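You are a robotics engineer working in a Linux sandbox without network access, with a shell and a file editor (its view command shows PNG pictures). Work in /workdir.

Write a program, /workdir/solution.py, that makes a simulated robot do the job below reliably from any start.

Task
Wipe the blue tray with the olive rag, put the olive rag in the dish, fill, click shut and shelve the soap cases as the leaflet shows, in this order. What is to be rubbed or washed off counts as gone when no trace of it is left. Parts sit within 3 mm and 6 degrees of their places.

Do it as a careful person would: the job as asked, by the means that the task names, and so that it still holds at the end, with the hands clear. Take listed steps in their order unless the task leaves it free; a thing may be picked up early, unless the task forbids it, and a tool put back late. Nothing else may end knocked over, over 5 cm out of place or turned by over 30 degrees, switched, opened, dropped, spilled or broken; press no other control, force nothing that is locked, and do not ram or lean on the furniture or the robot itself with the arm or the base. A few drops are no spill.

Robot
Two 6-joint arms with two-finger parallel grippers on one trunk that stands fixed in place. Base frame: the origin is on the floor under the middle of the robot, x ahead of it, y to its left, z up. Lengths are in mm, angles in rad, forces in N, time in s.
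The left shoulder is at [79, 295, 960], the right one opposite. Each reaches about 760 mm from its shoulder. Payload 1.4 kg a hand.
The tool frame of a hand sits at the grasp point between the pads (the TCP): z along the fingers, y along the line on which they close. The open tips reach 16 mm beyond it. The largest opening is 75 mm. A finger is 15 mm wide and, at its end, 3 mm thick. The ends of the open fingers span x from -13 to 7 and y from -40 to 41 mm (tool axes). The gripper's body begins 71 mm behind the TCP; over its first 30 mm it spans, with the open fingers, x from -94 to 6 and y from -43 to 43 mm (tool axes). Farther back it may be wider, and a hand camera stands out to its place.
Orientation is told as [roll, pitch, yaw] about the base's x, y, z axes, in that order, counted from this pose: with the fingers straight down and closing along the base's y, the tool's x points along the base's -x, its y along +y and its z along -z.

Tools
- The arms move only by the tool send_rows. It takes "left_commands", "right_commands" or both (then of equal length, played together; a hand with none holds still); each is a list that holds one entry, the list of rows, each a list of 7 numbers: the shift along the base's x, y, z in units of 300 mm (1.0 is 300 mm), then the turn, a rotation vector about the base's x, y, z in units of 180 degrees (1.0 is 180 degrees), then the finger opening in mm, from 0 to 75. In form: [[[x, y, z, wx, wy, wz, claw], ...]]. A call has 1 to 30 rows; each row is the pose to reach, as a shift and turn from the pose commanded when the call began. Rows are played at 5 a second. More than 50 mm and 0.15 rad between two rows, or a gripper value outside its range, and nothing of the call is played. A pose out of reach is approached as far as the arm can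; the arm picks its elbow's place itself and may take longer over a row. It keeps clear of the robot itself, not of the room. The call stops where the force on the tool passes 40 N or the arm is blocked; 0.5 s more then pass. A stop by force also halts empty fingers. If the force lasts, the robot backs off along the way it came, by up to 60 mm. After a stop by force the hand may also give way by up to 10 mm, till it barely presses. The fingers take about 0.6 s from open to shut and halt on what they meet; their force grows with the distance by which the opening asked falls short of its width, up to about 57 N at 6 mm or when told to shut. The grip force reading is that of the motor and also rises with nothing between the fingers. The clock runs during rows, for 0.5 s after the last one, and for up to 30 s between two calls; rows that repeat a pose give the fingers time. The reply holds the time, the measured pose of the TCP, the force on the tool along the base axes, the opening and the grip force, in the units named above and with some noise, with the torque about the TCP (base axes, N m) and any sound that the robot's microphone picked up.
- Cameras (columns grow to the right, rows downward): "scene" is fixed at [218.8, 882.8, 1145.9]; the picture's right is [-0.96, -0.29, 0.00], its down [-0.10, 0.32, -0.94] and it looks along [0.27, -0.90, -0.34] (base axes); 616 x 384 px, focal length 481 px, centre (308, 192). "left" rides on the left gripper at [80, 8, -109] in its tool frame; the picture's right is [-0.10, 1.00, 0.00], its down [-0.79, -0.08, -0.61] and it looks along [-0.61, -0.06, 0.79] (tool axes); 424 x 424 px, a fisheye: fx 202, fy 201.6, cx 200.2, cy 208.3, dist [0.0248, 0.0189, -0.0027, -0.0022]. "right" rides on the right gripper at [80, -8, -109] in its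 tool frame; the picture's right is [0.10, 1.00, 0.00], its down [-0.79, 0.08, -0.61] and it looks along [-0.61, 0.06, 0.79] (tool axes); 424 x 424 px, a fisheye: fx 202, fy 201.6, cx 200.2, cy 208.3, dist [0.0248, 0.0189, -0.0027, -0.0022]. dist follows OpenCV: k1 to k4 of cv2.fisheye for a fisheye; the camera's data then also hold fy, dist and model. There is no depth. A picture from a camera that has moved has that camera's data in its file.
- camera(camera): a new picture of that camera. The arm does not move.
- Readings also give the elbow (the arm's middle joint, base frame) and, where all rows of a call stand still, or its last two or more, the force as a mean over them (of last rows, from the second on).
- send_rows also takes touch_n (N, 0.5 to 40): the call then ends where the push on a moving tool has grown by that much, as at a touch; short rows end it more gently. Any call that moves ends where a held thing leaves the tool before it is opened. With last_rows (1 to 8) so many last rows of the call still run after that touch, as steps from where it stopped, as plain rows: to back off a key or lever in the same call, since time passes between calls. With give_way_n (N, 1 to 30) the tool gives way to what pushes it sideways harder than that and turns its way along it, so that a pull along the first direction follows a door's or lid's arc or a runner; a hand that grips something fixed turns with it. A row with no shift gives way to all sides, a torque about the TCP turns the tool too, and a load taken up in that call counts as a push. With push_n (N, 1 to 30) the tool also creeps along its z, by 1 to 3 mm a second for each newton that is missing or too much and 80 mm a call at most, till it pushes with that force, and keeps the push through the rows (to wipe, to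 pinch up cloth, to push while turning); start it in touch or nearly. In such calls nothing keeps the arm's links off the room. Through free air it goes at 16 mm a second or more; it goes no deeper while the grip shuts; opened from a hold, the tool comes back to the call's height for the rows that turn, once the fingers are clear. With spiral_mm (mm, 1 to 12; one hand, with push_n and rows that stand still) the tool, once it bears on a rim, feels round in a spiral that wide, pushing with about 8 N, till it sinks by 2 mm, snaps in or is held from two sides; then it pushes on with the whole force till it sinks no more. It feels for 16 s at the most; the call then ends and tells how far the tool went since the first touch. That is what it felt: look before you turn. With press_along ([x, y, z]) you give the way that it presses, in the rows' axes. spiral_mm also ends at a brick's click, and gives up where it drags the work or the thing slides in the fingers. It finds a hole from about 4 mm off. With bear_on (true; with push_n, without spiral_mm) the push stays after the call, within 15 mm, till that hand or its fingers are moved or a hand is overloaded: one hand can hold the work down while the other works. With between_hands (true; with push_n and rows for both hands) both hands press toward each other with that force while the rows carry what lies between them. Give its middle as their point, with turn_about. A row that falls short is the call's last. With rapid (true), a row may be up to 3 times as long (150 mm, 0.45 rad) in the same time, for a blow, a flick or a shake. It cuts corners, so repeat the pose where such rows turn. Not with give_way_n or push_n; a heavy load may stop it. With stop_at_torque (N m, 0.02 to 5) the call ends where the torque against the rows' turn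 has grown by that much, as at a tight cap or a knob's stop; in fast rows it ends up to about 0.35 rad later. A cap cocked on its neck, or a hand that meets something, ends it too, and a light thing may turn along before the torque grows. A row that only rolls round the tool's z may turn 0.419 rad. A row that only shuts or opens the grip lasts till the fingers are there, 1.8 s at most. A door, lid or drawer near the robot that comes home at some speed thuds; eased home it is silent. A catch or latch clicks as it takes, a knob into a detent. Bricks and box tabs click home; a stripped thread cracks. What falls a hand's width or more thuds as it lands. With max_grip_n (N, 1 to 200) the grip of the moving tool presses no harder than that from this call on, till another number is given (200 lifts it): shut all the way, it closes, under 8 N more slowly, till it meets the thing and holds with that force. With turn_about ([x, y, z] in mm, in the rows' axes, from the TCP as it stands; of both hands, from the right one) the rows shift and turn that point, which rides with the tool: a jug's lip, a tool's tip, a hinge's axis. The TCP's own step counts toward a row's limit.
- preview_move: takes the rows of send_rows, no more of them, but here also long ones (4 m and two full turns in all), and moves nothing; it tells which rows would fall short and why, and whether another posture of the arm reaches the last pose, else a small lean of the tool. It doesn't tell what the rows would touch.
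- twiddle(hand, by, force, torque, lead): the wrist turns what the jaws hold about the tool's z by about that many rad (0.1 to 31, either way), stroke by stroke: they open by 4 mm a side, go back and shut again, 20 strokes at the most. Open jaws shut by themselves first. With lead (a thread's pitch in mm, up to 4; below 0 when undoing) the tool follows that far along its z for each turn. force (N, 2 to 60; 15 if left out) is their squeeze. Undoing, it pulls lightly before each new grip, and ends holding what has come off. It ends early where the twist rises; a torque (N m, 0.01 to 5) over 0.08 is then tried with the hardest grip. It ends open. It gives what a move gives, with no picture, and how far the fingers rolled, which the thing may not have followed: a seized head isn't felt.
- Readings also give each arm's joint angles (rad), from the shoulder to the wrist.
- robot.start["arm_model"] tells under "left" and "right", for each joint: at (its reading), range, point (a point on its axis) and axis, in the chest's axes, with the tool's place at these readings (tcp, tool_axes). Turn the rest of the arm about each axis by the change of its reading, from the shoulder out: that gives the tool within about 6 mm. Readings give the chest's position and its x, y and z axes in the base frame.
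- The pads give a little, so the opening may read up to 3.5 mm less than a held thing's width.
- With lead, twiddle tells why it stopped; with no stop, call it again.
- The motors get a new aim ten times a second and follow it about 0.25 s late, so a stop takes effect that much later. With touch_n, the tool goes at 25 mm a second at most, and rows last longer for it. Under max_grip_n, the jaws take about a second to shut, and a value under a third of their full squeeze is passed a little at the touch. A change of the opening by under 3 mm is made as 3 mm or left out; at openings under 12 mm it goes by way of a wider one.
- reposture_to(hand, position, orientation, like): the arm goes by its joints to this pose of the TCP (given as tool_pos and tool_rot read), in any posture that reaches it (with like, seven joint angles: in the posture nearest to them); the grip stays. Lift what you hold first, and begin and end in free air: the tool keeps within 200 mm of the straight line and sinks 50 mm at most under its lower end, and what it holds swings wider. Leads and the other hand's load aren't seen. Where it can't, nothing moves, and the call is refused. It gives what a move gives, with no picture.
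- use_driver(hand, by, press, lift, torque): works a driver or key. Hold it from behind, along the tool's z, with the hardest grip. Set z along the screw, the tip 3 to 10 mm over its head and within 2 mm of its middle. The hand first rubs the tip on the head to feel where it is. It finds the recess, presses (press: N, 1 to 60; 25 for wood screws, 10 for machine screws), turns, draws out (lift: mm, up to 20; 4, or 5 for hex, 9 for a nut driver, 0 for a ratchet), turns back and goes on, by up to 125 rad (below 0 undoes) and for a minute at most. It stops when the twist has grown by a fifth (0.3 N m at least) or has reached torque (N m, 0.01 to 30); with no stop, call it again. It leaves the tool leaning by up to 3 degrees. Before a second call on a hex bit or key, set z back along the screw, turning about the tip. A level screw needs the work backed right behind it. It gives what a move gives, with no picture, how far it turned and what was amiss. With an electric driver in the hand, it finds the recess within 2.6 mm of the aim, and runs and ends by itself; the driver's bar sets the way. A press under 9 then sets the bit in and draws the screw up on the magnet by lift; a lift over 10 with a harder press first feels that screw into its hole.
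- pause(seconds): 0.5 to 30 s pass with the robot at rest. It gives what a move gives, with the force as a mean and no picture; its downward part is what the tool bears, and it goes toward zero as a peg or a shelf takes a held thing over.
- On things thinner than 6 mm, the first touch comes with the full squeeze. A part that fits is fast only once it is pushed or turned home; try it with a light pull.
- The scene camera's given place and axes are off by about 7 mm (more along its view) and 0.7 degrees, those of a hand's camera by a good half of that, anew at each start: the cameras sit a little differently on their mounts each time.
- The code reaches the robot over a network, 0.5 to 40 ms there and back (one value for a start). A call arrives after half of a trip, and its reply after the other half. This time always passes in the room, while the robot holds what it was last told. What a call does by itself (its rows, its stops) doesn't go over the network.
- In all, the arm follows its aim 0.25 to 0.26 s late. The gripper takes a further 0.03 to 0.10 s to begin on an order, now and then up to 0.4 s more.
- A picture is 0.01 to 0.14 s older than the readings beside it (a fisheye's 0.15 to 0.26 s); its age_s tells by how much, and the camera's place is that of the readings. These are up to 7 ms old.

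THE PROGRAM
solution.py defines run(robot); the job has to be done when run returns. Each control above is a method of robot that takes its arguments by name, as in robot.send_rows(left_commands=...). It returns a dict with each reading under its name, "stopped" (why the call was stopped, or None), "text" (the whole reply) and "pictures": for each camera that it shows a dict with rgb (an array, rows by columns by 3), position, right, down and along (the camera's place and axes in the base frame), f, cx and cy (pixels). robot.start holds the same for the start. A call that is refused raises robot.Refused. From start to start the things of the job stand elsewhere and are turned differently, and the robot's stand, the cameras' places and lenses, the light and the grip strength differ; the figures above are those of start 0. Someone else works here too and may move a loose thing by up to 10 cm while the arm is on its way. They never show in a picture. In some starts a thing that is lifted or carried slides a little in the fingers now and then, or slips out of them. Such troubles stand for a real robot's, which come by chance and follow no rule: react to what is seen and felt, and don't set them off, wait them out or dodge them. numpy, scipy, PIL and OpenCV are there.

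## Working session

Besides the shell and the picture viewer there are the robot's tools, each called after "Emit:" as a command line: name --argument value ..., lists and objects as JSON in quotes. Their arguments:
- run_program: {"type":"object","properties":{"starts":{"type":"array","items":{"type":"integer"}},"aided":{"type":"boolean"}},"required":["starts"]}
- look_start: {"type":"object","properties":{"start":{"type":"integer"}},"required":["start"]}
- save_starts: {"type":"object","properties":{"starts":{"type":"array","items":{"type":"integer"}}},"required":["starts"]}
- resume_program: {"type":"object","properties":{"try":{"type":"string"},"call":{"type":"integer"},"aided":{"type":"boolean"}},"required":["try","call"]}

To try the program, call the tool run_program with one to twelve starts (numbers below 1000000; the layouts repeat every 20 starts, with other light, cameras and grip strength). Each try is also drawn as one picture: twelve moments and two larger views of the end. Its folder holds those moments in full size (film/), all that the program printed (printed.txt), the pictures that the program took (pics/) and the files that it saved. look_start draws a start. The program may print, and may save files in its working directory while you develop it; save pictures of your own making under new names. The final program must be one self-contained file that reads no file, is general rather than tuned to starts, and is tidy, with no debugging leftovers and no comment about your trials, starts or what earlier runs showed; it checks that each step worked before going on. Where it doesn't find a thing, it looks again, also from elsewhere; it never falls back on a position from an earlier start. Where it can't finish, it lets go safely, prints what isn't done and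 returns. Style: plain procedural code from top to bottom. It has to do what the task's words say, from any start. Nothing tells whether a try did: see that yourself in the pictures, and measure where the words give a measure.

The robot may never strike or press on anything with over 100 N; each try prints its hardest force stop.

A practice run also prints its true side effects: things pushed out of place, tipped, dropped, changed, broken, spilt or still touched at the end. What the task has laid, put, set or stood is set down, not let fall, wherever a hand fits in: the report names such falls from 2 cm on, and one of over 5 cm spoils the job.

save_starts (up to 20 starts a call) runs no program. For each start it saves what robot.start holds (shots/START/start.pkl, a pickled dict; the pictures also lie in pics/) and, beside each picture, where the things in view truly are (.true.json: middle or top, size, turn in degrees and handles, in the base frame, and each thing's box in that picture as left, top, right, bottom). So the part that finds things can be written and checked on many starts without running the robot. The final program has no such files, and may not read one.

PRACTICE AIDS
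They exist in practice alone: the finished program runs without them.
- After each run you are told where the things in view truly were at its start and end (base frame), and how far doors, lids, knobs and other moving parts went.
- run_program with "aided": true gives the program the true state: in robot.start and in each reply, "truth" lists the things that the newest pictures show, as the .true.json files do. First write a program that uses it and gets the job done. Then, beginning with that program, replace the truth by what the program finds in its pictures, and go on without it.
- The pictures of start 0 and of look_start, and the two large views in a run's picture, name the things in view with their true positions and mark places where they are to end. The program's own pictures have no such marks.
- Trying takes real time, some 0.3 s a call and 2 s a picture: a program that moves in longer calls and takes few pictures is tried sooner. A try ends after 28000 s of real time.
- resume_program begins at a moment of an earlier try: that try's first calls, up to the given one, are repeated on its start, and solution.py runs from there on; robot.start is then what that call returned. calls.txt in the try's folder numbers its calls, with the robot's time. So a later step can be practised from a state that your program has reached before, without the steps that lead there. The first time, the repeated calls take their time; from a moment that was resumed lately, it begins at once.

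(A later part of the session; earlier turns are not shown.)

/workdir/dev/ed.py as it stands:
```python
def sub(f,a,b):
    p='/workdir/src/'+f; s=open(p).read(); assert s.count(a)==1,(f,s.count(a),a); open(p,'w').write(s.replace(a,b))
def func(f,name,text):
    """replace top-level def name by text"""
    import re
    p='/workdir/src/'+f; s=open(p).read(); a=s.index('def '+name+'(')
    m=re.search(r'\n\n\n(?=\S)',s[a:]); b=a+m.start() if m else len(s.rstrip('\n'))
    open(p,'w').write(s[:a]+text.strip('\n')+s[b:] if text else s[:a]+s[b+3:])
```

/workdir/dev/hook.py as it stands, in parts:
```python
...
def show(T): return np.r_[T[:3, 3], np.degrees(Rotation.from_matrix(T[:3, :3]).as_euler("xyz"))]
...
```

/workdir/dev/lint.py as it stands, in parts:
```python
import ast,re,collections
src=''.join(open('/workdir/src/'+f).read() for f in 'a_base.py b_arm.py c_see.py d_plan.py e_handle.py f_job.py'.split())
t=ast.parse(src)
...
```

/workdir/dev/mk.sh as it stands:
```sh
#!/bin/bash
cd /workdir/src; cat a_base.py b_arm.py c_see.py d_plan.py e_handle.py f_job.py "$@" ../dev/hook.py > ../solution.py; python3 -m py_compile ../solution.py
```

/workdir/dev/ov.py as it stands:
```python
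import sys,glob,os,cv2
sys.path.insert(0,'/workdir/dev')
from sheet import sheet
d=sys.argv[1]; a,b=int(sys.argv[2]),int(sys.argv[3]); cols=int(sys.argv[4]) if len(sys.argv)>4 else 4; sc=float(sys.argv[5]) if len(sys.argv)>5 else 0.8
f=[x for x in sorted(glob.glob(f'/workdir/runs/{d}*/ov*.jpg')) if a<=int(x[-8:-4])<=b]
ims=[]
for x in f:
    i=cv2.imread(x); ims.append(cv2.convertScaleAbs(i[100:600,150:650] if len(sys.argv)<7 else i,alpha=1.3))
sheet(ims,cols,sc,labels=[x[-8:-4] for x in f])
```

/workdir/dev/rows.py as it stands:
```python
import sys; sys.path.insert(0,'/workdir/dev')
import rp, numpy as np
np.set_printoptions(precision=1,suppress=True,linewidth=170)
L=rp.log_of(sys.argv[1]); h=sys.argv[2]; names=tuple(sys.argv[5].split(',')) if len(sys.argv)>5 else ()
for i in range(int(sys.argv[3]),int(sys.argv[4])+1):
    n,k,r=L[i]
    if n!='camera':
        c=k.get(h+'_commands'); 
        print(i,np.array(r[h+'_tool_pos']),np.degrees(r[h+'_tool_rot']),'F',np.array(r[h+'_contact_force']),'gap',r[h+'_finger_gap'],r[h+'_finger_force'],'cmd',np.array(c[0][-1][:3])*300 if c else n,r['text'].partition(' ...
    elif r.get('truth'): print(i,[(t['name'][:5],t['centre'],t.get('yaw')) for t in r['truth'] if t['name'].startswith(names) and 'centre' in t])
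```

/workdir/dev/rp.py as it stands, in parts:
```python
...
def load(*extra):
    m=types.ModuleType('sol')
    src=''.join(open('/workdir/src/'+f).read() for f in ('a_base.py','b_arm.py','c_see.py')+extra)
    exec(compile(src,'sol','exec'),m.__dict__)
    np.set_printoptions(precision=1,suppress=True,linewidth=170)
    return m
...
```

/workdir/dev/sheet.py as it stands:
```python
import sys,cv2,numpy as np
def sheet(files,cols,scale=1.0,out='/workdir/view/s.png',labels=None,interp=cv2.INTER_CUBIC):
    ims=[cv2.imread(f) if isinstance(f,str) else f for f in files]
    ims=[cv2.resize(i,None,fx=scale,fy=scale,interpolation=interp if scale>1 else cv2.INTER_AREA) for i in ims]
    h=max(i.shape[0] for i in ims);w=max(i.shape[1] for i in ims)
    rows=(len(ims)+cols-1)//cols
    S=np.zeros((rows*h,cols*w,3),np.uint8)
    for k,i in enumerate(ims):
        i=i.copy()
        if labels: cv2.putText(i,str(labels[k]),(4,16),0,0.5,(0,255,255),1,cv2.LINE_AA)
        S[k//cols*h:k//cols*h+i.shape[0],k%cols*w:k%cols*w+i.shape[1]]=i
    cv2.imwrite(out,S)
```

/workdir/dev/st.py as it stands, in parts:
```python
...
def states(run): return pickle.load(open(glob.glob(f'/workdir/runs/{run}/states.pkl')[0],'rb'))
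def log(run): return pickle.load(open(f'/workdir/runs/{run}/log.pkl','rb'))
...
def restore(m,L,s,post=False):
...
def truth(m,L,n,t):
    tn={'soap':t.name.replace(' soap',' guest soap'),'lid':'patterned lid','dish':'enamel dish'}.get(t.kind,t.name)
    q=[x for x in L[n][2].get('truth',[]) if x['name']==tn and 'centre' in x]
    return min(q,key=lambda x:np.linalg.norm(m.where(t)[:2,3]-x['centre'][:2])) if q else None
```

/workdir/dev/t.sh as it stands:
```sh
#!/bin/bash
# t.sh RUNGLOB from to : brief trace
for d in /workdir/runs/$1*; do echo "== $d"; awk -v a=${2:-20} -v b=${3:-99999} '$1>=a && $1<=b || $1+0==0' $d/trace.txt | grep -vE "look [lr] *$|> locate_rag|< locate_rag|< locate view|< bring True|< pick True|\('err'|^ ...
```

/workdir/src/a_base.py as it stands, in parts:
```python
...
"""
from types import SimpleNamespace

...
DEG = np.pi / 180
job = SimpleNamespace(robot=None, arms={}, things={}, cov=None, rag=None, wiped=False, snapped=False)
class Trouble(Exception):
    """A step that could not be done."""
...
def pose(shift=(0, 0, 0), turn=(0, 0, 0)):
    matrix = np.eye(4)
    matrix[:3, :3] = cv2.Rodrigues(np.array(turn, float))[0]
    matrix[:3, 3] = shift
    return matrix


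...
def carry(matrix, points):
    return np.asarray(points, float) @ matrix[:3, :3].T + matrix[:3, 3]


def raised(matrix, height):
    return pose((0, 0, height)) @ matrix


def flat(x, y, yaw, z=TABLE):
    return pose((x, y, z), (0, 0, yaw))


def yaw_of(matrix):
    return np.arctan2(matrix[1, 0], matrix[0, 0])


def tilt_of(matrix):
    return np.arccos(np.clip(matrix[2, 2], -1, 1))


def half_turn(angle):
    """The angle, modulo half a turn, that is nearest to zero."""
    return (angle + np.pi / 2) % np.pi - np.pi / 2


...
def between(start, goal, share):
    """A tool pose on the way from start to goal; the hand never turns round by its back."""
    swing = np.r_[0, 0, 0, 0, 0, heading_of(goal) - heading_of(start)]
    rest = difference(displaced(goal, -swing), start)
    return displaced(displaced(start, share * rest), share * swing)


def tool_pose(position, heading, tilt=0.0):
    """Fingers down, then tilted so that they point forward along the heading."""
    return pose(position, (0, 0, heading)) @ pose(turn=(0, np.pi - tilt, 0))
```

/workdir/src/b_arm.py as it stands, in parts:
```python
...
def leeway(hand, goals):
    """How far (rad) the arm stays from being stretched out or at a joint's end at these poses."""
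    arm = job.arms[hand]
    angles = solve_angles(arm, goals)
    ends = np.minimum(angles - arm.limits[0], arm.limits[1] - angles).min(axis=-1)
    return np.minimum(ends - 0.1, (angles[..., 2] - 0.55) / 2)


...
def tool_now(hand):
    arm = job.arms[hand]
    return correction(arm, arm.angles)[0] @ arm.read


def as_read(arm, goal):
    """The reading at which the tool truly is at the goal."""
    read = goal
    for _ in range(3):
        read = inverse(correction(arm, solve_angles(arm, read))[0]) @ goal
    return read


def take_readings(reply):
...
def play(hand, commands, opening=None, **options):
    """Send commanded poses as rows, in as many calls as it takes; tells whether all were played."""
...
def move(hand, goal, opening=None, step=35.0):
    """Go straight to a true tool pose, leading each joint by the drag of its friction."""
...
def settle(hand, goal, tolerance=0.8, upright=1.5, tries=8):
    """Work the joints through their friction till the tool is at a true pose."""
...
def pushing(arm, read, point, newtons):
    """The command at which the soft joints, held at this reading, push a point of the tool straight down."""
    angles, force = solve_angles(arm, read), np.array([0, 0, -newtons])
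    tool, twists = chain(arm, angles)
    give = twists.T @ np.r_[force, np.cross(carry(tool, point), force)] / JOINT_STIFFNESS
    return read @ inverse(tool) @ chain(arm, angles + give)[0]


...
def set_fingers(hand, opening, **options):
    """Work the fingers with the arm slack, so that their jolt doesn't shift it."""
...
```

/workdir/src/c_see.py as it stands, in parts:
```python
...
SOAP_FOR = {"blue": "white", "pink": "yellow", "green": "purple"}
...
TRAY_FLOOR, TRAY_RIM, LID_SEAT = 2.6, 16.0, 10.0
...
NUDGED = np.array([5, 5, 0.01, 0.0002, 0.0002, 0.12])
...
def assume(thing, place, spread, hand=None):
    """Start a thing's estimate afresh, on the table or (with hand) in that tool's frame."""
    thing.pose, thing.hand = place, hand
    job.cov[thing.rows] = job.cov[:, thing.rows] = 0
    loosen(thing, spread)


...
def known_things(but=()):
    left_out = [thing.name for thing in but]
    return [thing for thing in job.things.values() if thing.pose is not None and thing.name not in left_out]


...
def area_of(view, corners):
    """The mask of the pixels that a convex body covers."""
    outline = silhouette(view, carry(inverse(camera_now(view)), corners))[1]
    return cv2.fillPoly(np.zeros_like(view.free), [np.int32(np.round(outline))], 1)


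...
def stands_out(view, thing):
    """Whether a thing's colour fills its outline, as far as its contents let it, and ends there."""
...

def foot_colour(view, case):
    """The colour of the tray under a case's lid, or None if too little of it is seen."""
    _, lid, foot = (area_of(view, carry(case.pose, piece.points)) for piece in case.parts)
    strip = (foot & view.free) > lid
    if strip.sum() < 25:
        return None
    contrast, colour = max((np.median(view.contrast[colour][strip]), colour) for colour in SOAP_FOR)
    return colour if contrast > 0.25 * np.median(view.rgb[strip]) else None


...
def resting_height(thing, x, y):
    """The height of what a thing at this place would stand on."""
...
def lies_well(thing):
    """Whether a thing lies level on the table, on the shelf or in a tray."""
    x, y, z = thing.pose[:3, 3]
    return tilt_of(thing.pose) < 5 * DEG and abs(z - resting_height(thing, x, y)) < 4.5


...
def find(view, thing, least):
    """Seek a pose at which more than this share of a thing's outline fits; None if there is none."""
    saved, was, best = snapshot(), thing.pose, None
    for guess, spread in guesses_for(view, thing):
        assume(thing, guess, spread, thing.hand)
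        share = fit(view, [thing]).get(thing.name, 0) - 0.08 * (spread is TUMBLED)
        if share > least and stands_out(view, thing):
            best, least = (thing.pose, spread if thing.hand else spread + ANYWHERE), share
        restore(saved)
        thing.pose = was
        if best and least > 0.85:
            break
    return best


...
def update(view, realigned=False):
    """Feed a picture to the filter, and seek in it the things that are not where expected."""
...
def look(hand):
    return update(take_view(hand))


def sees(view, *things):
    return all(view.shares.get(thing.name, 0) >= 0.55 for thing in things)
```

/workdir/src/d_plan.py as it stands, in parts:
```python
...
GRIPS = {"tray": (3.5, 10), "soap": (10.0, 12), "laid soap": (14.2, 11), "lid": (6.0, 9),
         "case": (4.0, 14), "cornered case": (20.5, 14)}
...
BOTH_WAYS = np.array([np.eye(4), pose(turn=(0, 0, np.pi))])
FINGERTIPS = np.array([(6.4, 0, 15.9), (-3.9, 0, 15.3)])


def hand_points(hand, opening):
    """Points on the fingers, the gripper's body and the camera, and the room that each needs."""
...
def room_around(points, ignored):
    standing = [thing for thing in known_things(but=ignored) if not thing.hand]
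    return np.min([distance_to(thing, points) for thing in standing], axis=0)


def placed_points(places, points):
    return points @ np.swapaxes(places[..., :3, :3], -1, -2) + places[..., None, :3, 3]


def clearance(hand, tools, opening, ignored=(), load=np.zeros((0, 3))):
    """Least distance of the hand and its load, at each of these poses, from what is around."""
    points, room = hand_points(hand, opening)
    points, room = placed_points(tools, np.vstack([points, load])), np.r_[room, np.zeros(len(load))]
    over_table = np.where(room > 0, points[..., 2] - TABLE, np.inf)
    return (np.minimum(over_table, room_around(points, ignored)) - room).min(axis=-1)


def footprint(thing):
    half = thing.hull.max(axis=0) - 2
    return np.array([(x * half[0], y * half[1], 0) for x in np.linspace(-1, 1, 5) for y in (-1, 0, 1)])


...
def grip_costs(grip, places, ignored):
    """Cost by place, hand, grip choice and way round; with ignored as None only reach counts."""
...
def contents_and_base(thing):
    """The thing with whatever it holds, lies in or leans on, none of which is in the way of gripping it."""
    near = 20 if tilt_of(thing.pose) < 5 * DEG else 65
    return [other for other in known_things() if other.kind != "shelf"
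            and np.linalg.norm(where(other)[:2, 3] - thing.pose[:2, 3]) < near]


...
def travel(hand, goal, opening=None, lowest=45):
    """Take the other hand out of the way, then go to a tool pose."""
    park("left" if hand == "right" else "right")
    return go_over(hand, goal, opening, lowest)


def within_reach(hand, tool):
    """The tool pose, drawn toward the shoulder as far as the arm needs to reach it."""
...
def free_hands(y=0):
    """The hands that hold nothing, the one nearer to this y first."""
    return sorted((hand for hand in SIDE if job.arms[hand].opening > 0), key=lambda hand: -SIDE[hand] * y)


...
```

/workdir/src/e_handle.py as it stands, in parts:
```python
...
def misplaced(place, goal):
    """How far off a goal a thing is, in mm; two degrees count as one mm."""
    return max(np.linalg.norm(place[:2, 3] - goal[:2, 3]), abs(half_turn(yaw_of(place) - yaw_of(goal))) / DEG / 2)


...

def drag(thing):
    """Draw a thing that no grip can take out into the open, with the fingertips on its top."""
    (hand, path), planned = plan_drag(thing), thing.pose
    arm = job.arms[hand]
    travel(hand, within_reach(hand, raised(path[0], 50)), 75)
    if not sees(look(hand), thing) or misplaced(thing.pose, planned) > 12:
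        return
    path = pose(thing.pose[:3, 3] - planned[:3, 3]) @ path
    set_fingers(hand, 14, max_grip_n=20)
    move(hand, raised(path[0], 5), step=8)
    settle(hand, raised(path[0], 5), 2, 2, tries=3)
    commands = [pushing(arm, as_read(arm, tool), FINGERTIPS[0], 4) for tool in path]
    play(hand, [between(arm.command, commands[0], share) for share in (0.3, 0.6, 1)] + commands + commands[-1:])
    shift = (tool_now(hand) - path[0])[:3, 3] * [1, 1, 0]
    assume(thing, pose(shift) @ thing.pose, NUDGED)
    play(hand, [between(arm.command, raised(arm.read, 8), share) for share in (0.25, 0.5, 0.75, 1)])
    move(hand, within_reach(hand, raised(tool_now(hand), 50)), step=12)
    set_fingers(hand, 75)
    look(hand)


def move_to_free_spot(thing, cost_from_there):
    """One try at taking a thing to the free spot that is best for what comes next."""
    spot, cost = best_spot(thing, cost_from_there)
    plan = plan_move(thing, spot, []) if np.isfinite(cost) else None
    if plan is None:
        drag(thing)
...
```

```bash
cd /workdir; dev/t.sh 026_start105 296 453 | cut -c1-200 | grep -E "JUMP|REPLY|drag|pick|LOST" ; cd dev; python3 rows.py 026_start105 right 304 322 | cut -c1-150;  python3 rows.py 026_start105 right 416 428 | cut -c1-150; cd ..; python3 dev/ov.py 026_start105 300 343 4 0.4 1
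```

```text
 303 look r JUMP purple soap:[ 82. -47.8 -0. 0. 0. 2.4]
 304 < pick False
 304 > drag purple soap
 319 look r LOST purple soap 
 322 look r JUMP purple soap:[ 88.2 -106.2 -0. 0. 0. -0.6]
 322 > drag purple soap
 325 look r JUMP purple soap:[ 8.7 -7.9 0. -0. -0. 1.5]
 337 look r LOST purple soap 
 340 look r JUMP purple soap:[ 96.5 -74.9 -0. 0. 0. -1.2]
 340 > drag purple soap
 354 look r LOST purple soap 
 357 look r JUMP purple soap:[ 99.5 -78.4 -0. 0. 0. -0.6]
 357 > drag purple soap
 374 look r LOST purple soap 
 377 look r JUMP purple soap:[101.2 -78.2 0. 0. 0. -0.3]
 377 > drag purple soap
 391 look r LOST purple soap 
 394 look r JUMP purple soap:[102.1 -79.2 0. 0. -0. -0.5]
 394 > drag purple soap
 410 look r LOST purple soap 
 413 look r JUMP purple soap:[101.9 -77.6 0. -0. -0. -0.6]
 413 > drag purple soap
 424 REPLY send_rows stopped in row 8 (right hand): the force on the tool passed its limit at 40 N (the readings are from after the stop); the commanded pose is now the measured one ['stoppe
 431 look r purpl:0.44 JUMP purple soap:[ 12.3 -10.9 0. 0. -0. -3.6]
 431 > drag purple soap
 434 look r JUMP purple soap:[ 21.4 -13.9 -0. 0. 0. 3.6]
 434 > drag purple soap
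 448 look r LOST purple soap 
 451 look r JUMP purple soap:[ 91.2 -90.2 0. -0. -0. -0.8]
304 [ 667.7 -383.1  822.7] [ -1.7 -42.3  24.7] F [ 0.5 -0.6 -1. ] gap 57.7 0.2 cmd [ 4.1 -2.9 47.8] 
305 [ 749.8 -393.3  840.6] [  2.2 -58.6 -26.2] F [-2.8  1.2  0.2] gap 74.8 0.0 cmd [75.2 -7.3 -6.6] 
306 [ 749.9 -393.3  840.8] [  2.2 -58.6 -26.2] F [-2.5 -0.9  0.9] gap 74.8 0.0 cmd pause 
307 []
308 [ 749.8 -394.6  839.9] [  2.2 -58.7 -26.2] F [ 0.7 -0.6  0.5] gap 74.8 0.0 cmd [ 1.2 -2.5  8.3] 
309 [ 748.2 -394.9  838.5] [  1.8 -58.3 -25.9] F [-1.9  0.8  0.1] gap 13.7 0.1 cmd [0. 0. 0.] 
310 [ 750.8 -394.   798.5] [  2.6 -58.8 -26.3] F [-1.8 -0.1  0.3] gap 13.7 0.1 cmd [  0.7   0.1 -49.3] 
311 [ 747.9 -393.2  792.5] [  2.8 -58.2 -26.5] F [ 2.2 -0.1  0.1] gap 13.7 0.0 cmd [-2.4  1.3  0.9] 
312 [ 749.2 -393.9  794.3] [  2.7 -58.6 -26.3] F [-1.7 -0.4  0.2] gap 13.7 0.1 cmd [ 3.1 -2.   3.9] 
313 [ 616.6 -336.6  766.3] [  0.4 -55.  -24.8] F [ 3.3 -0.3  0.3] gap 13.7 0.0 cmd [-148.4   63.1  -41.8] 
314 [ 615.3 -337.7  767.8] [  0.  -54.6 -24.7] F [ 0.9  0.  -1.9] gap 13.7 0.1 cmd [13.7 -5.8 19.8] 
315 [ 615.6 -338.   814.5] [ -0.3 -54.2 -24.4] F [ 0.5  0.2 -2. ] gap 13.7 0.0 cmd [ 1.9 -1.1 50.3] 
316 [ 615.3 -338.7  814. ] [ -0.3 -54.2 -24.5] F [-0.5 -0.4 -0.2] gap 13.7 0.1 cmd [ -2.9  -0.3 -10.1] 
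317 [ 615.3 -338.6  814. ] [ -0.3 -54.2 -24.5] F [ 0.  -0.2 -0.1] gap 75.0 0.0 cmd [0. 0. 0.] 
318 [ 615.3 -338.6  814. ] [ -0.3 -54.2 -24.5] F [ 0.2  0.2 -0.8] gap 75.0 0.1 cmd pause 
319 []
320 [ 659.5 -335.   839.4] [  0.4 -39.   -3.1] F [-4.3  0.3  0.2] gap 75.0 0.0 cmd [43.5  1.2 20. ] 
321 [ 659.5 -335.   839.5] [  0.3 -39.1  -3. ] F [-3.6  0.8 -0.9] gap 75.0 0.0 cmd pause 
322 []
416 [ 748.5 -397.8  846.5] [  0.4 -54.2 -14.5] F [-4.8  0.2  0.5] gap 74.8 0.0 cmd pause 
417 []
418 [ 748.4 -397.3  843. ] [  0.4 -54.1 -14.4] F [ 2.6  0.7 -0.6] gap 74.8 0.1 cmd [1.5 0.9 7.3] 
419 [ 748.  -397.4  847.1] [  0.5 -54.1 -14.4] F [-1.6  1.  -1.5] gap 13.7 0.1 cmd [0. 0. 0.] 
420 [ 754.9 -398.8  804.5] [  0.9 -54.5 -14.7] F [0.  0.6 0.3] gap 13.7 0.0 cmd [  6.1  -2.1 -48.7] 
421 [ 754.1 -399.5  796.9] [  0.3 -54.7 -14.6] F [ 3.8 -0.9 -0.5] gap 13.7 0.0 cmd [-1.2 -0.7  0.8] 
422 [ 753.  -398.3  796.9] [  0.3 -54.6 -14.5] F [-2.8  0.3  0.7] gap 13.7 0.0 cmd [1.2 1.  8.1] 
423 [ 752.8 -400.2  796.9] [  0.3 -54.6 -14.6] F [ 3.4 -1.3 -1. ] gap 13.7 0.0 cmd [-0.7 -2.5 -3.7] 
424 [ 712.  -390.6  770.1] [ -0.1 -51.1 -14. ] F [-2.2  0.7  0.5] gap 13.7 0.1 cmd [-152.5   36.9  -47.9] 
425 [ 711.5 -391.   769.8] [ -0.1 -51.  -14. ] F [-0.2  0.4 -0.3] gap 13.7 0.1 cmd reposture_to 
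426 [ 710.4 -391.2  769.6] [ -0.2 -50.6 -14. ] F [ 2.3 -0.5 -1.7] gap 13.7 0.1 cmd [-0.5 -0.4  7.7] 
427 [ 709.5 -391.1  811.4] [ -0.3 -49.8 -13.9] F [-0.5  0.2 -1.7] gap 13.7 0.1 cmd [ 1.4 -0.4 49.7] 
428 [ 709.4 -391.1  810.2] [ -0.3 -49.8 -13.9] F [-0.8  0.4  0. ] gap 13.7 0.0 cmd [ -3.4   0.3 -16.1] 
```

View /workdir/view/s.png

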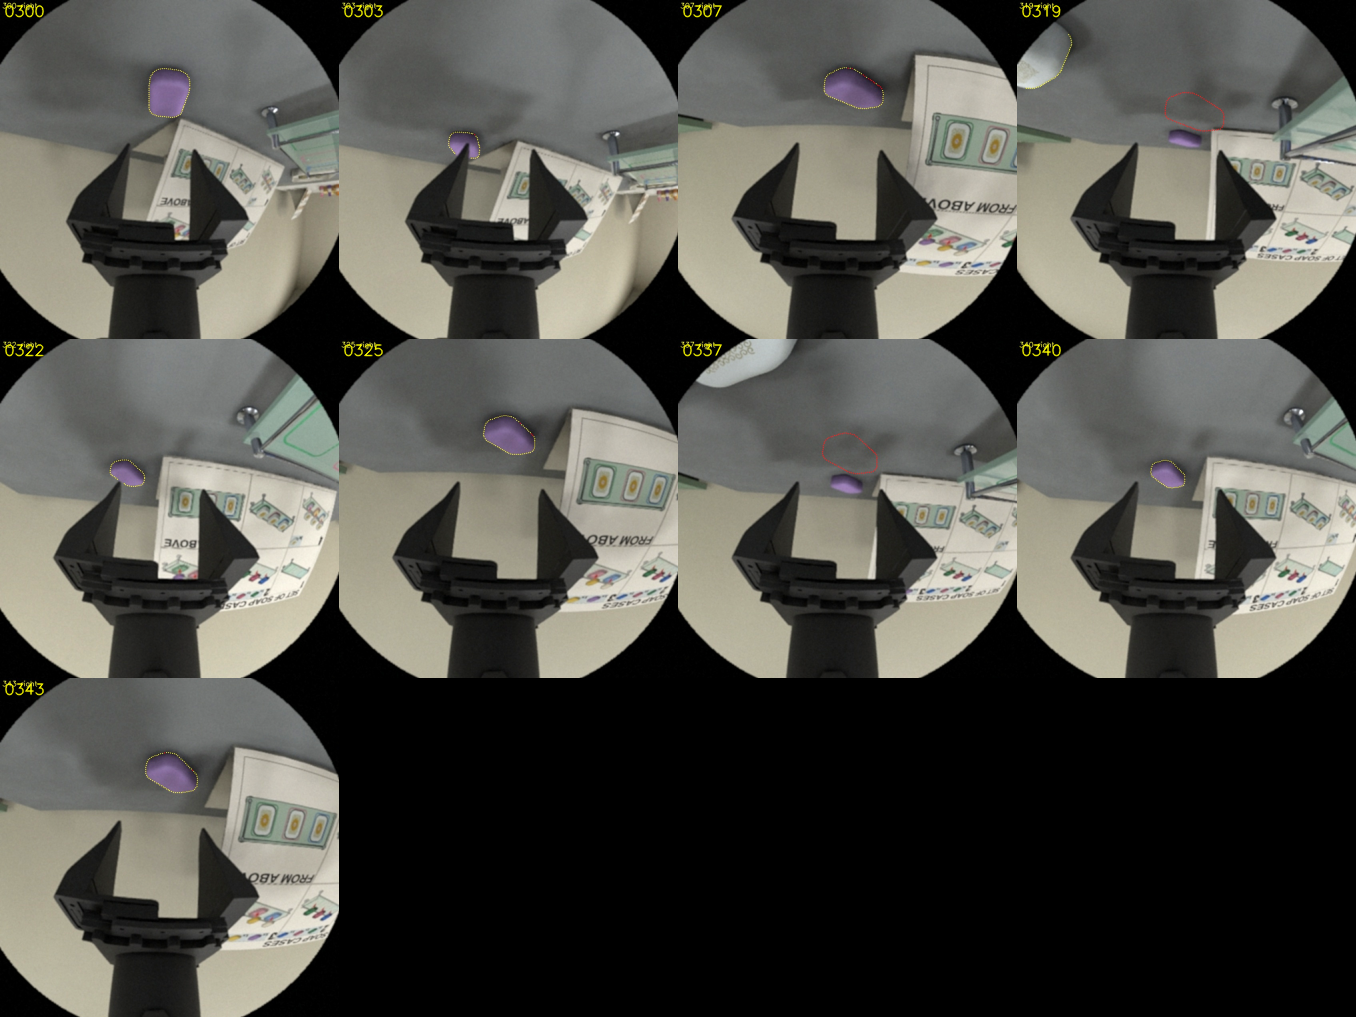

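```bash
cd /workdir/dev; cat > /tmp/t.py <<'EOF'
import sys; sys.path.insert(0,'/workdir/dev')
from st import *
m=rp.load('d_plan.py')
np.set_printoptions(precision=1,suppress=True,linewidth=200)
run='026_start105'; L=log(run); S={s[0]:s for s in states(run)}
for n,calls in ((307,range(310,315)),(343,range(346,351)),(417,range(420,426))):
    v=restore(m,L,S[n]); m.update(v); t=m.job.things['purple soap']
    print('soap',rp.show(t.pose),truth(m,L,n,t)['centre'], 'err',np.degrees(m.job.arms['right'].error[:6]),m.job.arms['right'].error[12:15])
    for c in calls:
        if 'right_tool_pos' not in L[c][2]: continue
        m.take_readings(L[c][2]); T=m.tool_now('right')
        print(c,'tip',m.carry(T,m.FINGERTIPS[0]),'cam',m.carry(T,(80,-8,-109)),'tilt %.0f'%(180-np.degrees(m.tilt_of(T))),np.round(m.job.arms['right'].angles*57.3),L[c][2]['right_contact_force'],L[c][2]['right_torque'])
print(L[424][2]['text'][:600])
print(np.round(np.array(L[424][1]['right_commands'][0])[:,:3]*300))
print(np.degrees(m.job.arms['right'].limits))
for t in m.known_things(): print(t.name,rp.show(t.pose))
EOF
python3 /tmp/t.py 2>&1 | cut -c1-200; ls ../runs/026_start105/film
```

```text
soap [ 763.5 -393.8  740.    -0.    -0.    25.2] [767.0, -387.0, 750.0] err [-0.1  0.7 -0.1  3.8  0.8  0.4] [ 5.8 -1.6 -5.2]
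310 tip [ 751.4 -400.2  768.2] cam [ 616.9 -346.8  779.2] tilt 55 [ -5.  76.  43.   4. 106.  12.] [-1.8, -0.1, 0.3] [0.0, 0.02, -0.01]
311 tip [ 748.3 -399.3  762.3] cam [ 613.9 -345.8  774.7] tilt 55 [ -5.  76.  43.   4. 106.  12.] [2.2, -0.1, 0.1] [-0.01, -0.02, 0.01]
312 tip [ 749.8 -400.   764.1] cam [ 615.3 -346.7  775.5] tilt 55 [ -5.  76.  43.   3. 106.  12.] [-1.7, -0.4, 0.2] [-0.01, -0.02, -0.02]
313 tip [ 619.7 -344.3  740.5] cam [ 486.3 -290.1  759.4] tilt 52 [  1.  51. 100. -23. 111.  16.] [3.3, -0.3, 0.3] [0.0, -0.04, -0.01]
314 tip [ 618.2 -345.4  742. ] cam [ 485.2 -290.7  761.9] tilt 52 [  1.  50. 100. -22. 111.  16.] [0.9, 0.0, -1.9] [0.03, 0.01, -0.02]
soap [ 762.7 -397.6  740.    -0.     0.    25.7] [767.0, -387.0, 750.0] err [-0.1  0.5 -0.   3.8  0.8  0.4] [ 5.7 -1.3 -6.4]
346 tip [ 752.7 -404.   771.3] cam [ 612.3 -374.9  793.8] tilt 51 [-7. 82. 26. 18. 95.  4.] [1.4, -0.3, 0.8] [0.03, 0.05, -0.01]
347 tip [ 750.3 -403.   763.1] cam [ 610.1 -374.   786.9] tilt 50 [-7. 82. 27. 17. 95.  4.] [0.2, -0.3, 1.0] [0.0, 0.04, 0.0]
348 tip [ 619.6 -374.4  740.8] cam [ 480.8 -345.8  772.5] tilt 47 [ -6.  51.  96. -17.  96.   6.] [4.2, -0.4, -0.8] [0.0, -0.04, -0.01]
349 tip [ 619.4 -375.9  742.2] cam [ 480.7 -347.2  774. ] tilt 47 [ -6.  50.  96. -16.  96.   5.] [1.6, -0.7, -1.6] [-0.01, -0.07, 0.01]
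350 tip [ 618.7 -375.6  789.5] cam [ 480.2 -346.7  822.3] tilt 46 [-6. 44. 95. -8. 96.  6.] [0.8, -0.3, -2.2] [-0.01, -0.02, -0.03]
soap [ 761.1 -396.4  740.     0.     0.    25.1] [768.0, -387.0, 750.0] err [-0.1  1.  -1.2  4.4  0.8  0.4] [ 3.3 -2.  -7.9]
420 tip [ 749.2 -401.5  768.8] cam [ 608.7 -372.9  791.8] tilt 50 [-7. 81. 27. 18. 95.  4.] [0.0, 0.6, 0.3] [-0.02, -0.01, 0.0]
421 tip [ 748.7 -402.4  761.4] cam [ 608.4 -372.6  784.1] tilt 51 [-7. 81. 29. 15. 96.  4.] [3.8, -0.9, -0.5] [0.01, 0.03, 0.0]
422 tip [ 747.6 -401.2  761.7] cam [ 607.3 -371.7  784.5] tilt 50 [-7. 81. 30. 15. 96.  4.] [-2.8, 0.3, 0.7] [0.05, -0.04, 0.0]
423 tip [ 747.4 -403.1  761.7] cam [ 607.2 -373.3  784.5] tilt 50 [-7. 81. 30. 15. 96.  4.] [3.4, -1.3, -1.0] [0.0, 0.0, 0.02]
424 tip [ 708.1 -393.7  739.1] cam [ 569.1 -364.9  769.8] tilt 47 [-7. 69. 57.  3. 96.  5.] [-2.2, 0.7, 0.5] [0.0, -0.08, 0.03]
425 tip [ 707.5 -394.1  738.9] cam [ 568.6 -365.3  769.8] tilt 47 [-7. 69. 57.  3. 96.  5.] [-0.2, 0.4, -0.3] [0.02, 0.02, 0.0]
time_s: 538.7
left_tool_pos: [302.3, 405.8, 950.3]
left_tool_rot: [0.059, 0.005, -0.068]
left_contact_force: [0.3, 0.1, -0.8]
left_torque: [-0.03, 0.03, 0.03]
left_finger_gap: 67.5
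left_finger_force: 0.1
left_joint angles: [-0.314, 0.112, 0.0, 1.827, 1.185, 1.628, -0.38]
left_elbow: [107.0, 315.1, 1222.0]
right_tool_pos: [712.0, -390.6, 770.1]
right_tool_rot: [-0.001, -0.892, -0.245]
right_contact_force: [-2.2, 0.7, 0.5]
right_torque: [0.0, -0.08, 0.03]
right_finger_gap: 13.7
right_finger_force: 0.1
right_joint angles: [-0.119, 1.21, 0.0, 1.0, 0.044, 1.67, 0.08]
right_elbow: [325.0, -330.9, 10
[[  -7.    2.  -15.]
 [ -14.    4.  -30.]
 [ -24.    6.  -50.]
 [ -24.    6.  -50.]
 [ -41.   10.  -51.]
 [ -57.   14.  -51.]
 [ -74.   18.  -51.]
 [ -90.   22.  -51.]
 [-105.   25.  -50.]
 [-121.   29.  -49.]
 [-137.   33.  -49.]
 [-152.   37.  -48.]
 [-152.   37.  -48.]]
[[-148.  -88.    2.  -88.    2. -118.]
 [ 173.  118.  175.   88.  178.  118.]]
shelf [583.9 -87.2 740.   -0.   -0.   -6.6]
dish [683.2 269.5 740.    0.    0.   70.5]
blue tray [462.6 -84.5 740.    0.   -0.1 -36.1]
white soap [459.7 -80.9 742.6  -0.   -0.  -35.3]
lid 1 [ 388.3 -186.3  740.     0.     0.   -26. ]
pink tray [467.9  25.2 740.   -0.    0.    2.8]
yellow soap [467.5  24.2 742.6   0.    0.    2.9]
lid 2 [ 478.  -404.6  740.    -0.    -0.1   -1.2]
green tray [384.8  84.5 740.    0.    0.   45. ]
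purple soap [ 761.1 -396.4  740.     0.     0.    25.1]
lid 3 [ 466.1 -484.6  740.    -0.    -0.    -8.5]
00_0s.png
01_21s.png
02_55s.png
03_80s.png
04_104s.png
05_135s.png
06_191s.png
07_238s.png
08_295s.png
09_370s.png
10_511s.png
11_581s.png
```

```bash
cd /workdir; cat > /tmp/e7.py <<'EOF'
import sys; sys.path.insert(0,'dev')
from ed import *
D='d_plan.py'; C='c_see.py'; E='e_handle.py'
func(D,'plan_drag','''
def drag_sweeps(thing, start):
    """The best straight ways, as stacks of shifts, from a thing's place to where it can be gripped."""
    ignored, (x, y) = contents_and_base(thing), start[:2, 3]
    shifts = np.array([pose((ahead, aside, 0)) for ahead in range(-120, 91, 15) for aside in range(-120, 121, 15)
                       if np.hypot(ahead, aside) > 20 and x + ahead > 380
                       and resting_height(thing, x + ahead - 20, y + aside) == resting_height(thing, x, y)])
    sweeps = np.linspace(np.eye(4), shifts, 9, axis=1)
    room, core_room = (room_around(placed_points(sweeps @ raised(start, 10), share * footprint(thing)),
                                   ignored).min(axis=-1) for share in (1, 0.6))
    costs = (grip_costs(thing.kind, shifts @ start, ignored).min(axis=(1, 2, 3))
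             + 0.1 * np.linalg.norm(shifts[:, :3, 3], axis=1) + 3 * np.maximum(10 - room, 0).sum(axis=1))
    costs[room.min(axis=1) < np.minimum(room[:, 0], 3) - 0.5] += 500
    costs[core_room.min(axis=1) < np.minimum(core_room[:, 0], 1)] = np.inf
    if tilt_of(thing.pose) > 60 * DEG:
        # What stands on its edge topples when it is drawn sideways.
        costs += np.abs(shifts[:, :3, 3] @ start[:3, 0])
    return sweeps[np.argsort(costs)[:min(np.isfinite(costs).sum(), 10)]]


def plan_drag(thing):
    """The hand, its opening and its tool's path for drawing a thing into the open.

    A soap is pinched for that, askew if need be; else the fingertips bear on the thing's top.
    """
    ignored, corners = contents_and_base(thing), carry(thing.pose, thing.hull)
    start = flat(*corners.mean(axis=0)[:2], half_turn(yaw_of(thing.pose)), corners[:, 2].min())
    sweeps, top = drag_sweeps(thing, start), TRAY_FLOOR if thing.kind == "tray" else np.ptp(corners[:, 2])
    holds = {PINCHING: [((17 * np.tan(abs(skew)) - 15, 0, 13), yaw_of(start) + skew)
                        for skew in np.arange(-35, 36, 5) * DEG],
             BEARING: [((-14, 0, top), heading) for heading in np.arange(-70, 71, 5) * DEG]}
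    if thing.kind != "soap" or not lies_well(thing):
        del holds[PINCHING]
    for opening, tilt in product(holds, range(10, 61, 5)):
        tools = np.array([tool_pose(carry(start, point), heading, tilt * DEG) @ pose(-FINGERTIPS[0])
                          for point, heading in holds[opening]])
        for sweep, hand in product(sweeps, free_hands(start[1, 3])):
            paths = sweep @ tools[:, None]
            spare = leeway(hand, paths) + (0.04 if tilt >= 35 else -0.02)
            merit = np.minimum(150 * spare, clearance(hand, paths, opening, ignored)).min(axis=1)
            if merit.max() > 1:
                return hand, opening, paths[np.argmax(merit)]
    raise Trouble(f"no hand gets at the {thing.name}")
''')
sub(D,'''FINGERTIPS = np.array([(6.4, 0, 15.9), (-3.9, 0, 15.3)])
''','''FINGERTIPS = np.array([(6.4, 0, 15.9), (-3.9, 0, 15.3)])
# The fingers' opening for the two ways of dragging a thing.
PINCHING, BEARING = 72, 14
''')
sub('a_base.py','from types import','from itertools import product\nfrom types import')
func(E,'drag','''
def drag(thing):
    """Draw a thing that no proper grip can take out into the open."""
    (hand, opening, path), planned = plan_drag(thing), thing.pose
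    arm = job.arms[hand]
    travel(hand, within_reach(hand, raised(path[0], 50)), 75)
    if not sees(look(hand), thing) or misplaced(thing.pose, planned) > 12:
        return
    path = pose(thing.pose[:3, 3] - planned[:3, 3]) @ path
    ready = raised(path[0], 0 if opening == PINCHING else 5)
    set_fingers(hand, opening, max_grip_n=20)
    move(hand, ready, step=8)
    settle(hand, ready, 2, 1.5, tries=4)
    if opening == PINCHING:
        set_fingers(hand, 0, max_grip_n=GRIPS["soap"][1])
        move(hand, raised(path[-1], 1), step=12)
        set_fingers(hand, opening)
    else:
        commands = [pushing(arm, as_read(arm, tool), FINGERTIPS[0], 4) for tool in path]
        play(hand, [between(arm.command, commands[0], share) for share in (0.3, 0.6, 1)] + commands + commands[-1:])
        play(hand, [between(arm.command, raised(arm.read, 8), share) for share in (0.25, 0.5, 0.75, 1)])
    assume(thing, pose((tool_now(hand) - path[0])[:3, 3] * [1, 1, 0]) @ thing.pose, NUDGED)
    move(hand, within_reach(hand, raised(tool_now(hand), 50)), step=12)
    set_fingers(hand, 75)
    look(hand)
''')
sub(C,'''        if share > least and stands_out(view, thing):
''','''        if share > least and stands_out(view, thing) and is_itself(view, thing, was):
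''')
func(C,'foot_colour','''
def is_itself(view, thing, last):
    """Shut cases are alike but for the strip of tray below the lid; where that isn't seen, the place must tell."""
    if thing.kind != "case" or thing.hand:
        return True
    _, lid, foot = (area_of(view, carry(thing.pose, piece.points)) for piece in thing.parts)
    strip = (foot & view.free) > lid
    if strip.sum() >= 25:
        contrast, colour = max((np.median(view.contrast[colour][strip]), colour) for colour in SOAP_FOR)
        if contrast > 0.25 * np.median(view.rgb[strip]):
            return colour == thing.colour
    return np.linalg.norm((thing.pose - last)[:3, 3]) < 25
''')
EOF
python3 /tmp/e7.py; python3 dev/lint.py; cd dev; cat > far.py <<'EOF'
from st import *
import collections
m=rp.load('d_plan.py')
for run in sys.argv[1:]:
    L=log(run); S=states(run); v=restore(m,L,S[9])
    for a in m.job.arms.values(): a.opening=75
    out=[]
    for t in m.known_things():
        if t.kind not in('soap',): continue
        p0=t.pose; s=''
        for ang in range(0,360,30):
            t.pose=m.pose((100*np.cos(np.radians(ang)),100*np.sin(np.radians(ang)),0))@p0
            if m.room_around(m.carry(t.pose,m.footprint(t)),[t]).min()<8: s+=' '; continue
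            if np.isfinite(m.grip_costs(t.kind,t.pose,[t])).any(): s+='.'; continue
            try: s+={72:'p',14:'B'}[m.plan_drag(t)[1]]
            except m.Trouble: s+='X'
        t.pose=p0; out.append('%d[%s]'%(np.linalg.norm(p0[:2,3]-(79,-295)),s))
    print(run,*out)
EOF
python3 far.py 026_start10{0,1,2,3,4,5,6,8,9}
```

```text
unused ['run']
1939 lines
026_start100 470[.  .    .  .] 501[...  .......] 559[.B    .  ...]
026_start101 487[  . . .     ] 563[p       ....] 609[XBB  .    pX]
026_start102 353[  . . ..  . ] 531[............] 634[XXBB   ...pX]
026_start103 353[..   ...    ] 462[.   .   ....] 592[pBB   .  ...]
026_start104 570[p...  .....p] 399[..    ......] 488[..  .    .  ]
026_start105 425[.    ..    .] 513[         ...] 599[pp....  ..pB]
026_start106 540[.. ..  .....] 424[ ..     ... ] 598[p..  ... ..p]
026_start108 461[ .      . . ] 430[.... .......] 596[pp. B  .....]
026_start109 418[.       ....] 444[..... ......] 611[Xp.B  .....p]
```

```bash
cd /workdir; dev/mk.sh
```

```text
(no output)
```

Emit:
run_program --starts '[105,107,110,111,112,113]' --aided true

```text
start 105: the program ran to its end; ended at 755 s after 636 calls; force stops 0; side effects: none; picture: runs/027_start105/film.png
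truly, at the start (base frame, mm): olive rag middle [471.0, 307.0, 745.0], its own corners [[546.0, 374.0, 742.0], [521.0, 228.0, 745.0], [487.0, 227.0, 741.0], [531.0, 365.0, 756.0]], 54% lying open; blue tray middle [468.0, -78.0, 748.0], turned -127.0 degrees; white guest soap middle [509.0, -308.0, 750.0], turned -93.0 degrees; pink tray middle [474.0, 30.0, 748.0], turned -87.0 degrees; yellow guest soap middle [582.0, -417.0, 750.0], turned -119.0 degrees; green tray middle [429.0, 175.0, 748.0], turned -69.0 degrees; purple guest soap middle [677.0, -375.0, 750.0], turned -67.0 degrees; patterned lid middle [394.0, -182.0, 752.0], turned -116.0 degrees; patterned lid middle [483.0, -399.0, 752.0], turned -91.0 degrees; patterned lid middle [474.0, -480.0, 752.0], turned -98.0 degrees
truly, at the end (base frame, mm): olive rag middle [694.0, 270.0, 751.0], its own corners [[771.0, 327.0, 751.0], [745.0, 201.0, 749.0], [718.0, 199.0, 750.0], [749.0, 315.0, 765.0]], 51% lying open; blue tray middle [601.0, 22.0, 784.0], turned -97.0 degrees; dish top [689.0, 274.0, 744.0], turned -109.0 degrees; pink tray middle [588.0, -83.0, 784.0], turned -97.0 degrees; green tray middle [576.0, -187.0, 784.0], turned -96.0 degrees; patterned lid middle [601.0, 22.0, 798.0], turned -97.0 degrees; patterned lid middle [588.0, -83.0, 798.0], turned -96.0 degrees; patterned lid middle [576.0, -187.0, 798.0], turned -96.0 degrees
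The job is done.

start 107: the program ran to its end; ended at 915 s after 777 calls; force stops 0; side effects: none; picture: runs/027_start107/film.png
truly, at the start (base frame, mm): olive rag middle [437.0, 338.0, 745.0], its own corners [[507.0, 410.0, 742.0], [491.0, 263.0, 745.0], [458.0, 260.0, 741.0], [492.0, 400.0, 756.0]], 54% lying open; blue tray middle [406.0, -32.0, 748.0], turned -46.0 degrees; dish top [610.0, 286.0, 744.0], turned -100.0 degrees; white guest soap middle [499.0, -277.0, 750.0], turned -102.0 degrees; pink tray middle [490.0, 92.0, 748.0], turned -88.0 degrees; yellow guest soap middle [528.0, -452.0, 750.0], turned -86.0 degrees; green tray middle [403.0, 211.0, 748.0], turned -95.0 degrees; purple guest soap middle [682.0, -257.0, 750.0], turned -112.0 degrees; patterned lid middle [394.0, -171.0, 752.0], turned -79.0 degrees; patterned lid middle [386.0, -260.0, 752.0], turned -91.0 degrees; patterned lid middle [365.0, -362.0, 752.0], turned -85.0 degrees; enamel dish middle [610.0, 286.0, 754.0], turned -100.0 degrees
truly, at the end (base frame, mm): olive rag middle [613.0, 282.0, 751.0], its own corners [[693.0, 336.0, 746.0], [663.0, 213.0, 749.0], [632.0, 210.0, 753.0], [678.0, 326.0, 757.0]], 50% lying open; blue tray middle [584.0, 63.0, 784.0], turned 88.0 degrees; dish top [610.0, 286.0, 744.0], turned -100.0 degrees; pink tray middle [579.0, -43.0, 784.0], turned -92.0 degrees; green tray middle [575.0, -148.0, 784.0], turned -92.0 degrees; patterned lid middle [584.0, 63.0, 798.0], turned 88.0 degrees; patterned lid middle [579.0, -43.0, 798.0], turned -92.0 degrees; patterned lid middle [575.0, -148.0, 798.0], turned -92.0 degrees; enamel dish middle [610.0, 286.0, 754.0], turned -100.0 degrees
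The job is done.

start 110: the program ran to its end; ended at 883 s after 745 calls; force stops 0; side effects: none; picture: runs/027_start110/film.png
truly, at the start (base frame, mm): olive rag middle [397.0, 415.0, 745.0], its own corners [[458.0, 495.0, 742.0], [460.0, 347.0, 745.0], [427.0, 339.0, 741.0], [445.0, 483.0, 756.0]], 54% lying open; blue tray middle [412.0, 59.0, 748.0], turned -79.0 degrees; dish top [603.0, 418.0, 744.0], turned -62.0 degrees; white guest soap middle [646.0, -296.0, 750.0], turned -81.0 degrees; pink tray middle [429.0, 160.0, 748.0], turned -98.0 degrees; yellow guest soap middle [508.0, -371.0, 750.0], turned -78.0 degrees; green tray middle [406.0, 251.0, 748.0], turned -84.0 degrees; purple guest soap middle [644.0, -201.0, 750.0], turned -83.0 degrees; patterned lid middle [424.0, -79.0, 752.0], turned -80.0 degrees; patterned lid middle [482.0, -165.0, 752.0], turned -90.0 degrees; patterned lid middle [486.0, -254.0, 752.0], turned -82.0 degrees; enamel dish middle [603.0, 418.0, 754.0], turned -62.0 degrees
truly, at the end (base frame, mm): olive rag middle [603.0, 419.0, 752.0], its own corners [[659.0, 486.0, 765.0], [671.0, 369.0, 750.0], [632.0, 353.0, 745.0], [655.0, 478.0, 758.0]], 50% lying open; blue tray middle [575.0, 159.0, 784.0], turned -86.0 degrees; dish top [603.0, 418.0, 744.0], turned -62.0 degrees; pink tray middle [583.0, 53.0, 784.0], turned -86.0 degrees; green tray middle [590.0, -51.0, 784.0], turned -85.0 degrees; patterned lid middle [575.0, 159.0, 798.0], turned -86.0 degrees; patterned lid middle [583.0, 53.0, 798.0], turned -86.0 degrees; patterned lid middle [590.0, -51.0, 798.0], turned -86.0 degrees; enamel dish middle [603.0, 418.0, 754.0], turned -62.0 degrees
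The job is done.

start 111: the program ran to its end; ended at 937 s after 797 calls; force stops 0; side effects: none; picture: runs/027_start111/film.png
truly, at the start (base frame, mm): olive rag middle [466.0, 374.0, 745.0], its own corners [[536.0, 447.0, 742.0], [521.0, 300.0, 745.0], [488.0, 296.0, 741.0], [521.0, 437.0, 756.0]], 54% lying open; blue tray middle [469.0, 32.0, 748.0], turned -98.0 degrees; dish top [656.0, 344.0, 744.0], turned -105.0 degrees; white guest soap middle [606.0, -340.0, 750.0], turned -74.0 degrees; pink tray middle [424.0, 138.0, 748.0], turned -94.0 degrees; yellow guest soap middle [522.0, -405.0, 750.0], turned -90.0 degrees; green tray middle [417.0, 234.0, 748.0], turned -62.0 degrees; purple guest soap middle [605.0, -268.0, 750.0], turned -93.0 degrees; patterned lid middle [404.0, -132.0, 752.0], turned -99.0 degrees; patterned lid middle [385.0, -220.0, 752.0], turned -88.0 degrees; patterned lid middle [494.0, -227.0, 752.0], turned -102.0 degrees; enamel dish middle [656.0, 344.0, 754.0], turned -105.0 degrees
truly, at the end (base frame, mm): olive rag middle [660.0, 345.0, 751.0], its own corners [[733.0, 410.0, 746.0], [718.0, 282.0, 749.0], [689.0, 278.0, 745.0], [719.0, 397.0, 754.0]], 50% lying open; blue tray middle [617.0, 100.0, 784.0], turned -92.0 degrees; dish top [656.0, 344.0, 744.0], turned -105.0 degrees; pink tray middle [613.0, -6.0, 784.0], turned 88.0 degrees; green tray middle [610.0, -111.0, 784.0], turned -92.0 degrees; patterned lid middle [617.0, 100.0, 798.0], turned -92.0 degrees; patterned lid middle [613.0, -6.0, 798.0], turned 87.0 degrees; patterned lid middle [610.0, -111.0, 798.0], turned -92.0 degrees; enamel dish middle [656.0, 344.0, 754.0], turned -105.0 degrees
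The job is done.

start 112: the program ran to its end; ended at 892 s after 778 calls; force stops 0; side effects: none; picture: runs/027_start112/film.png
truly, at the start (base frame, mm): olive rag middle [399.0, 406.0, 745.0], its own corners [[460.0, 486.0, 742.0], [462.0, 338.0, 745.0], [429.0, 330.0, 741.0], [447.0, 474.0, 756.0]], 54% lying open; blue tray middle [444.0, 20.0, 748.0], turned -56.0 degrees; dish top [594.0, 394.0, 744.0], turned -90.0 degrees; white guest soap middle [541.0, -236.0, 750.0], turned -85.0 degrees; pink tray middle [376.0, 124.0, 748.0], turned -67.0 degrees; yellow guest soap middle [606.0, -364.0, 750.0], turned -67.0 degrees; green tray middle [409.0, 282.0, 748.0], turned -90.0 degrees; purple guest soap middle [550.0, -155.0, 750.0], turned -58.0 degrees; patterned lid middle [456.0, -78.0, 752.0], turned -77.0 degrees; patterned lid middle [393.0, -199.0, 752.0], turned -80.0 degrees; patterned lid middle [430.0, -318.0, 752.0], turned -71.0 degrees
truly, at the end (base frame, mm): olive rag middle [598.0, 391.0, 754.0], its own corners [[670.0, 452.0, 746.0], [644.0, 341.0, 766.0], [624.0, 324.0, 753.0], [655.0, 441.0, 756.0]], 44% lying open; blue tray middle [579.0, 149.0, 784.0], turned -86.0 degrees; dish top [594.0, 394.0, 744.0], turned -90.0 degrees; pink tray middle [587.0, 45.0, 784.0], turned -87.0 degrees; green tray middle [593.0, -59.0, 784.0], turned -86.0 degrees; patterned lid middle [579.0, 149.0, 798.0], turned -86.0 degrees; patterned lid middle [587.0, 45.0, 798.0], turned -86.0 degrees; patterned lid middle [593.0, -59.0, 798.0], turned -86.0 degrees; enamel dish middle [594.0, 394.0, 754.0], turned -90.0 degrees
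The job is done.

start 113: the program ran to its end; ended at 882 s after 731 calls; force stops 0; side effects: none; picture: runs/027_start113/film.png
truly, at the start (base frame, mm): olive rag middle [438.0, 380.0, 745.0], its own corners [[506.0, 455.0, 742.0], [495.0, 307.0, 745.0], [462.0, 303.0, 741.0], [492.0, 444.0, 756.0]], 54% lying open; blue tray middle [456.0, -32.0, 748.0], turned -80.0 degrees; dish top [684.0, 363.0, 744.0], turned -68.0 degrees; white guest soap middle [522.0, -288.0, 750.0], turned -72.0 degrees; pink tray middle [484.0, 80.0, 748.0], turned -68.0 degrees; yellow guest soap middle [509.0, -416.0, 750.0], turned -131.0 degrees; green tray middle [378.0, 188.0, 748.0], turned -84.0 degrees; purple guest soap middle [614.0, -189.0, 750.0], turned -110.0 degrees; patterned lid middle [426.0, -116.0, 752.0], turned -97.0 degrees; patterned lid middle [406.0, -231.0, 752.0], turned -95.0 degrees; patterned lid middle [400.0, -320.0, 752.0], turned -97.0 degrees; enamel dish middle [684.0, 363.0, 754.0], turned -68.0 degrees
truly, at the end (base frame, mm): olive rag middle [682.0, 358.0, 752.0], its own corners [[748.0, 422.0, 761.0], [740.0, 294.0, 749.0], [704.0, 285.0, 745.0], [740.0, 413.0, 753.0]], 48% lying open; blue tray middle [594.0, 110.0, 784.0], turned -91.0 degrees; dish top [684.0, 363.0, 744.0], turned -68.0 degrees; pink tray middle [594.0, 6.0, 784.0], turned -90.0 degrees; green tray middle [592.0, -101.0, 784.0], turned -91.0 degrees; patterned lid middle [594.0, 110.0, 798.0], turned -91.0 degrees; patterned lid middle [594.0, 6.0, 798.0], turned -90.0 degrees; patterned lid middle [592.0, -101.0, 798.0], turned -91.0 degrees; enamel dish middle [684.0, 363.0, 754.0], turned -68.0 degrees
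The job is done.
```

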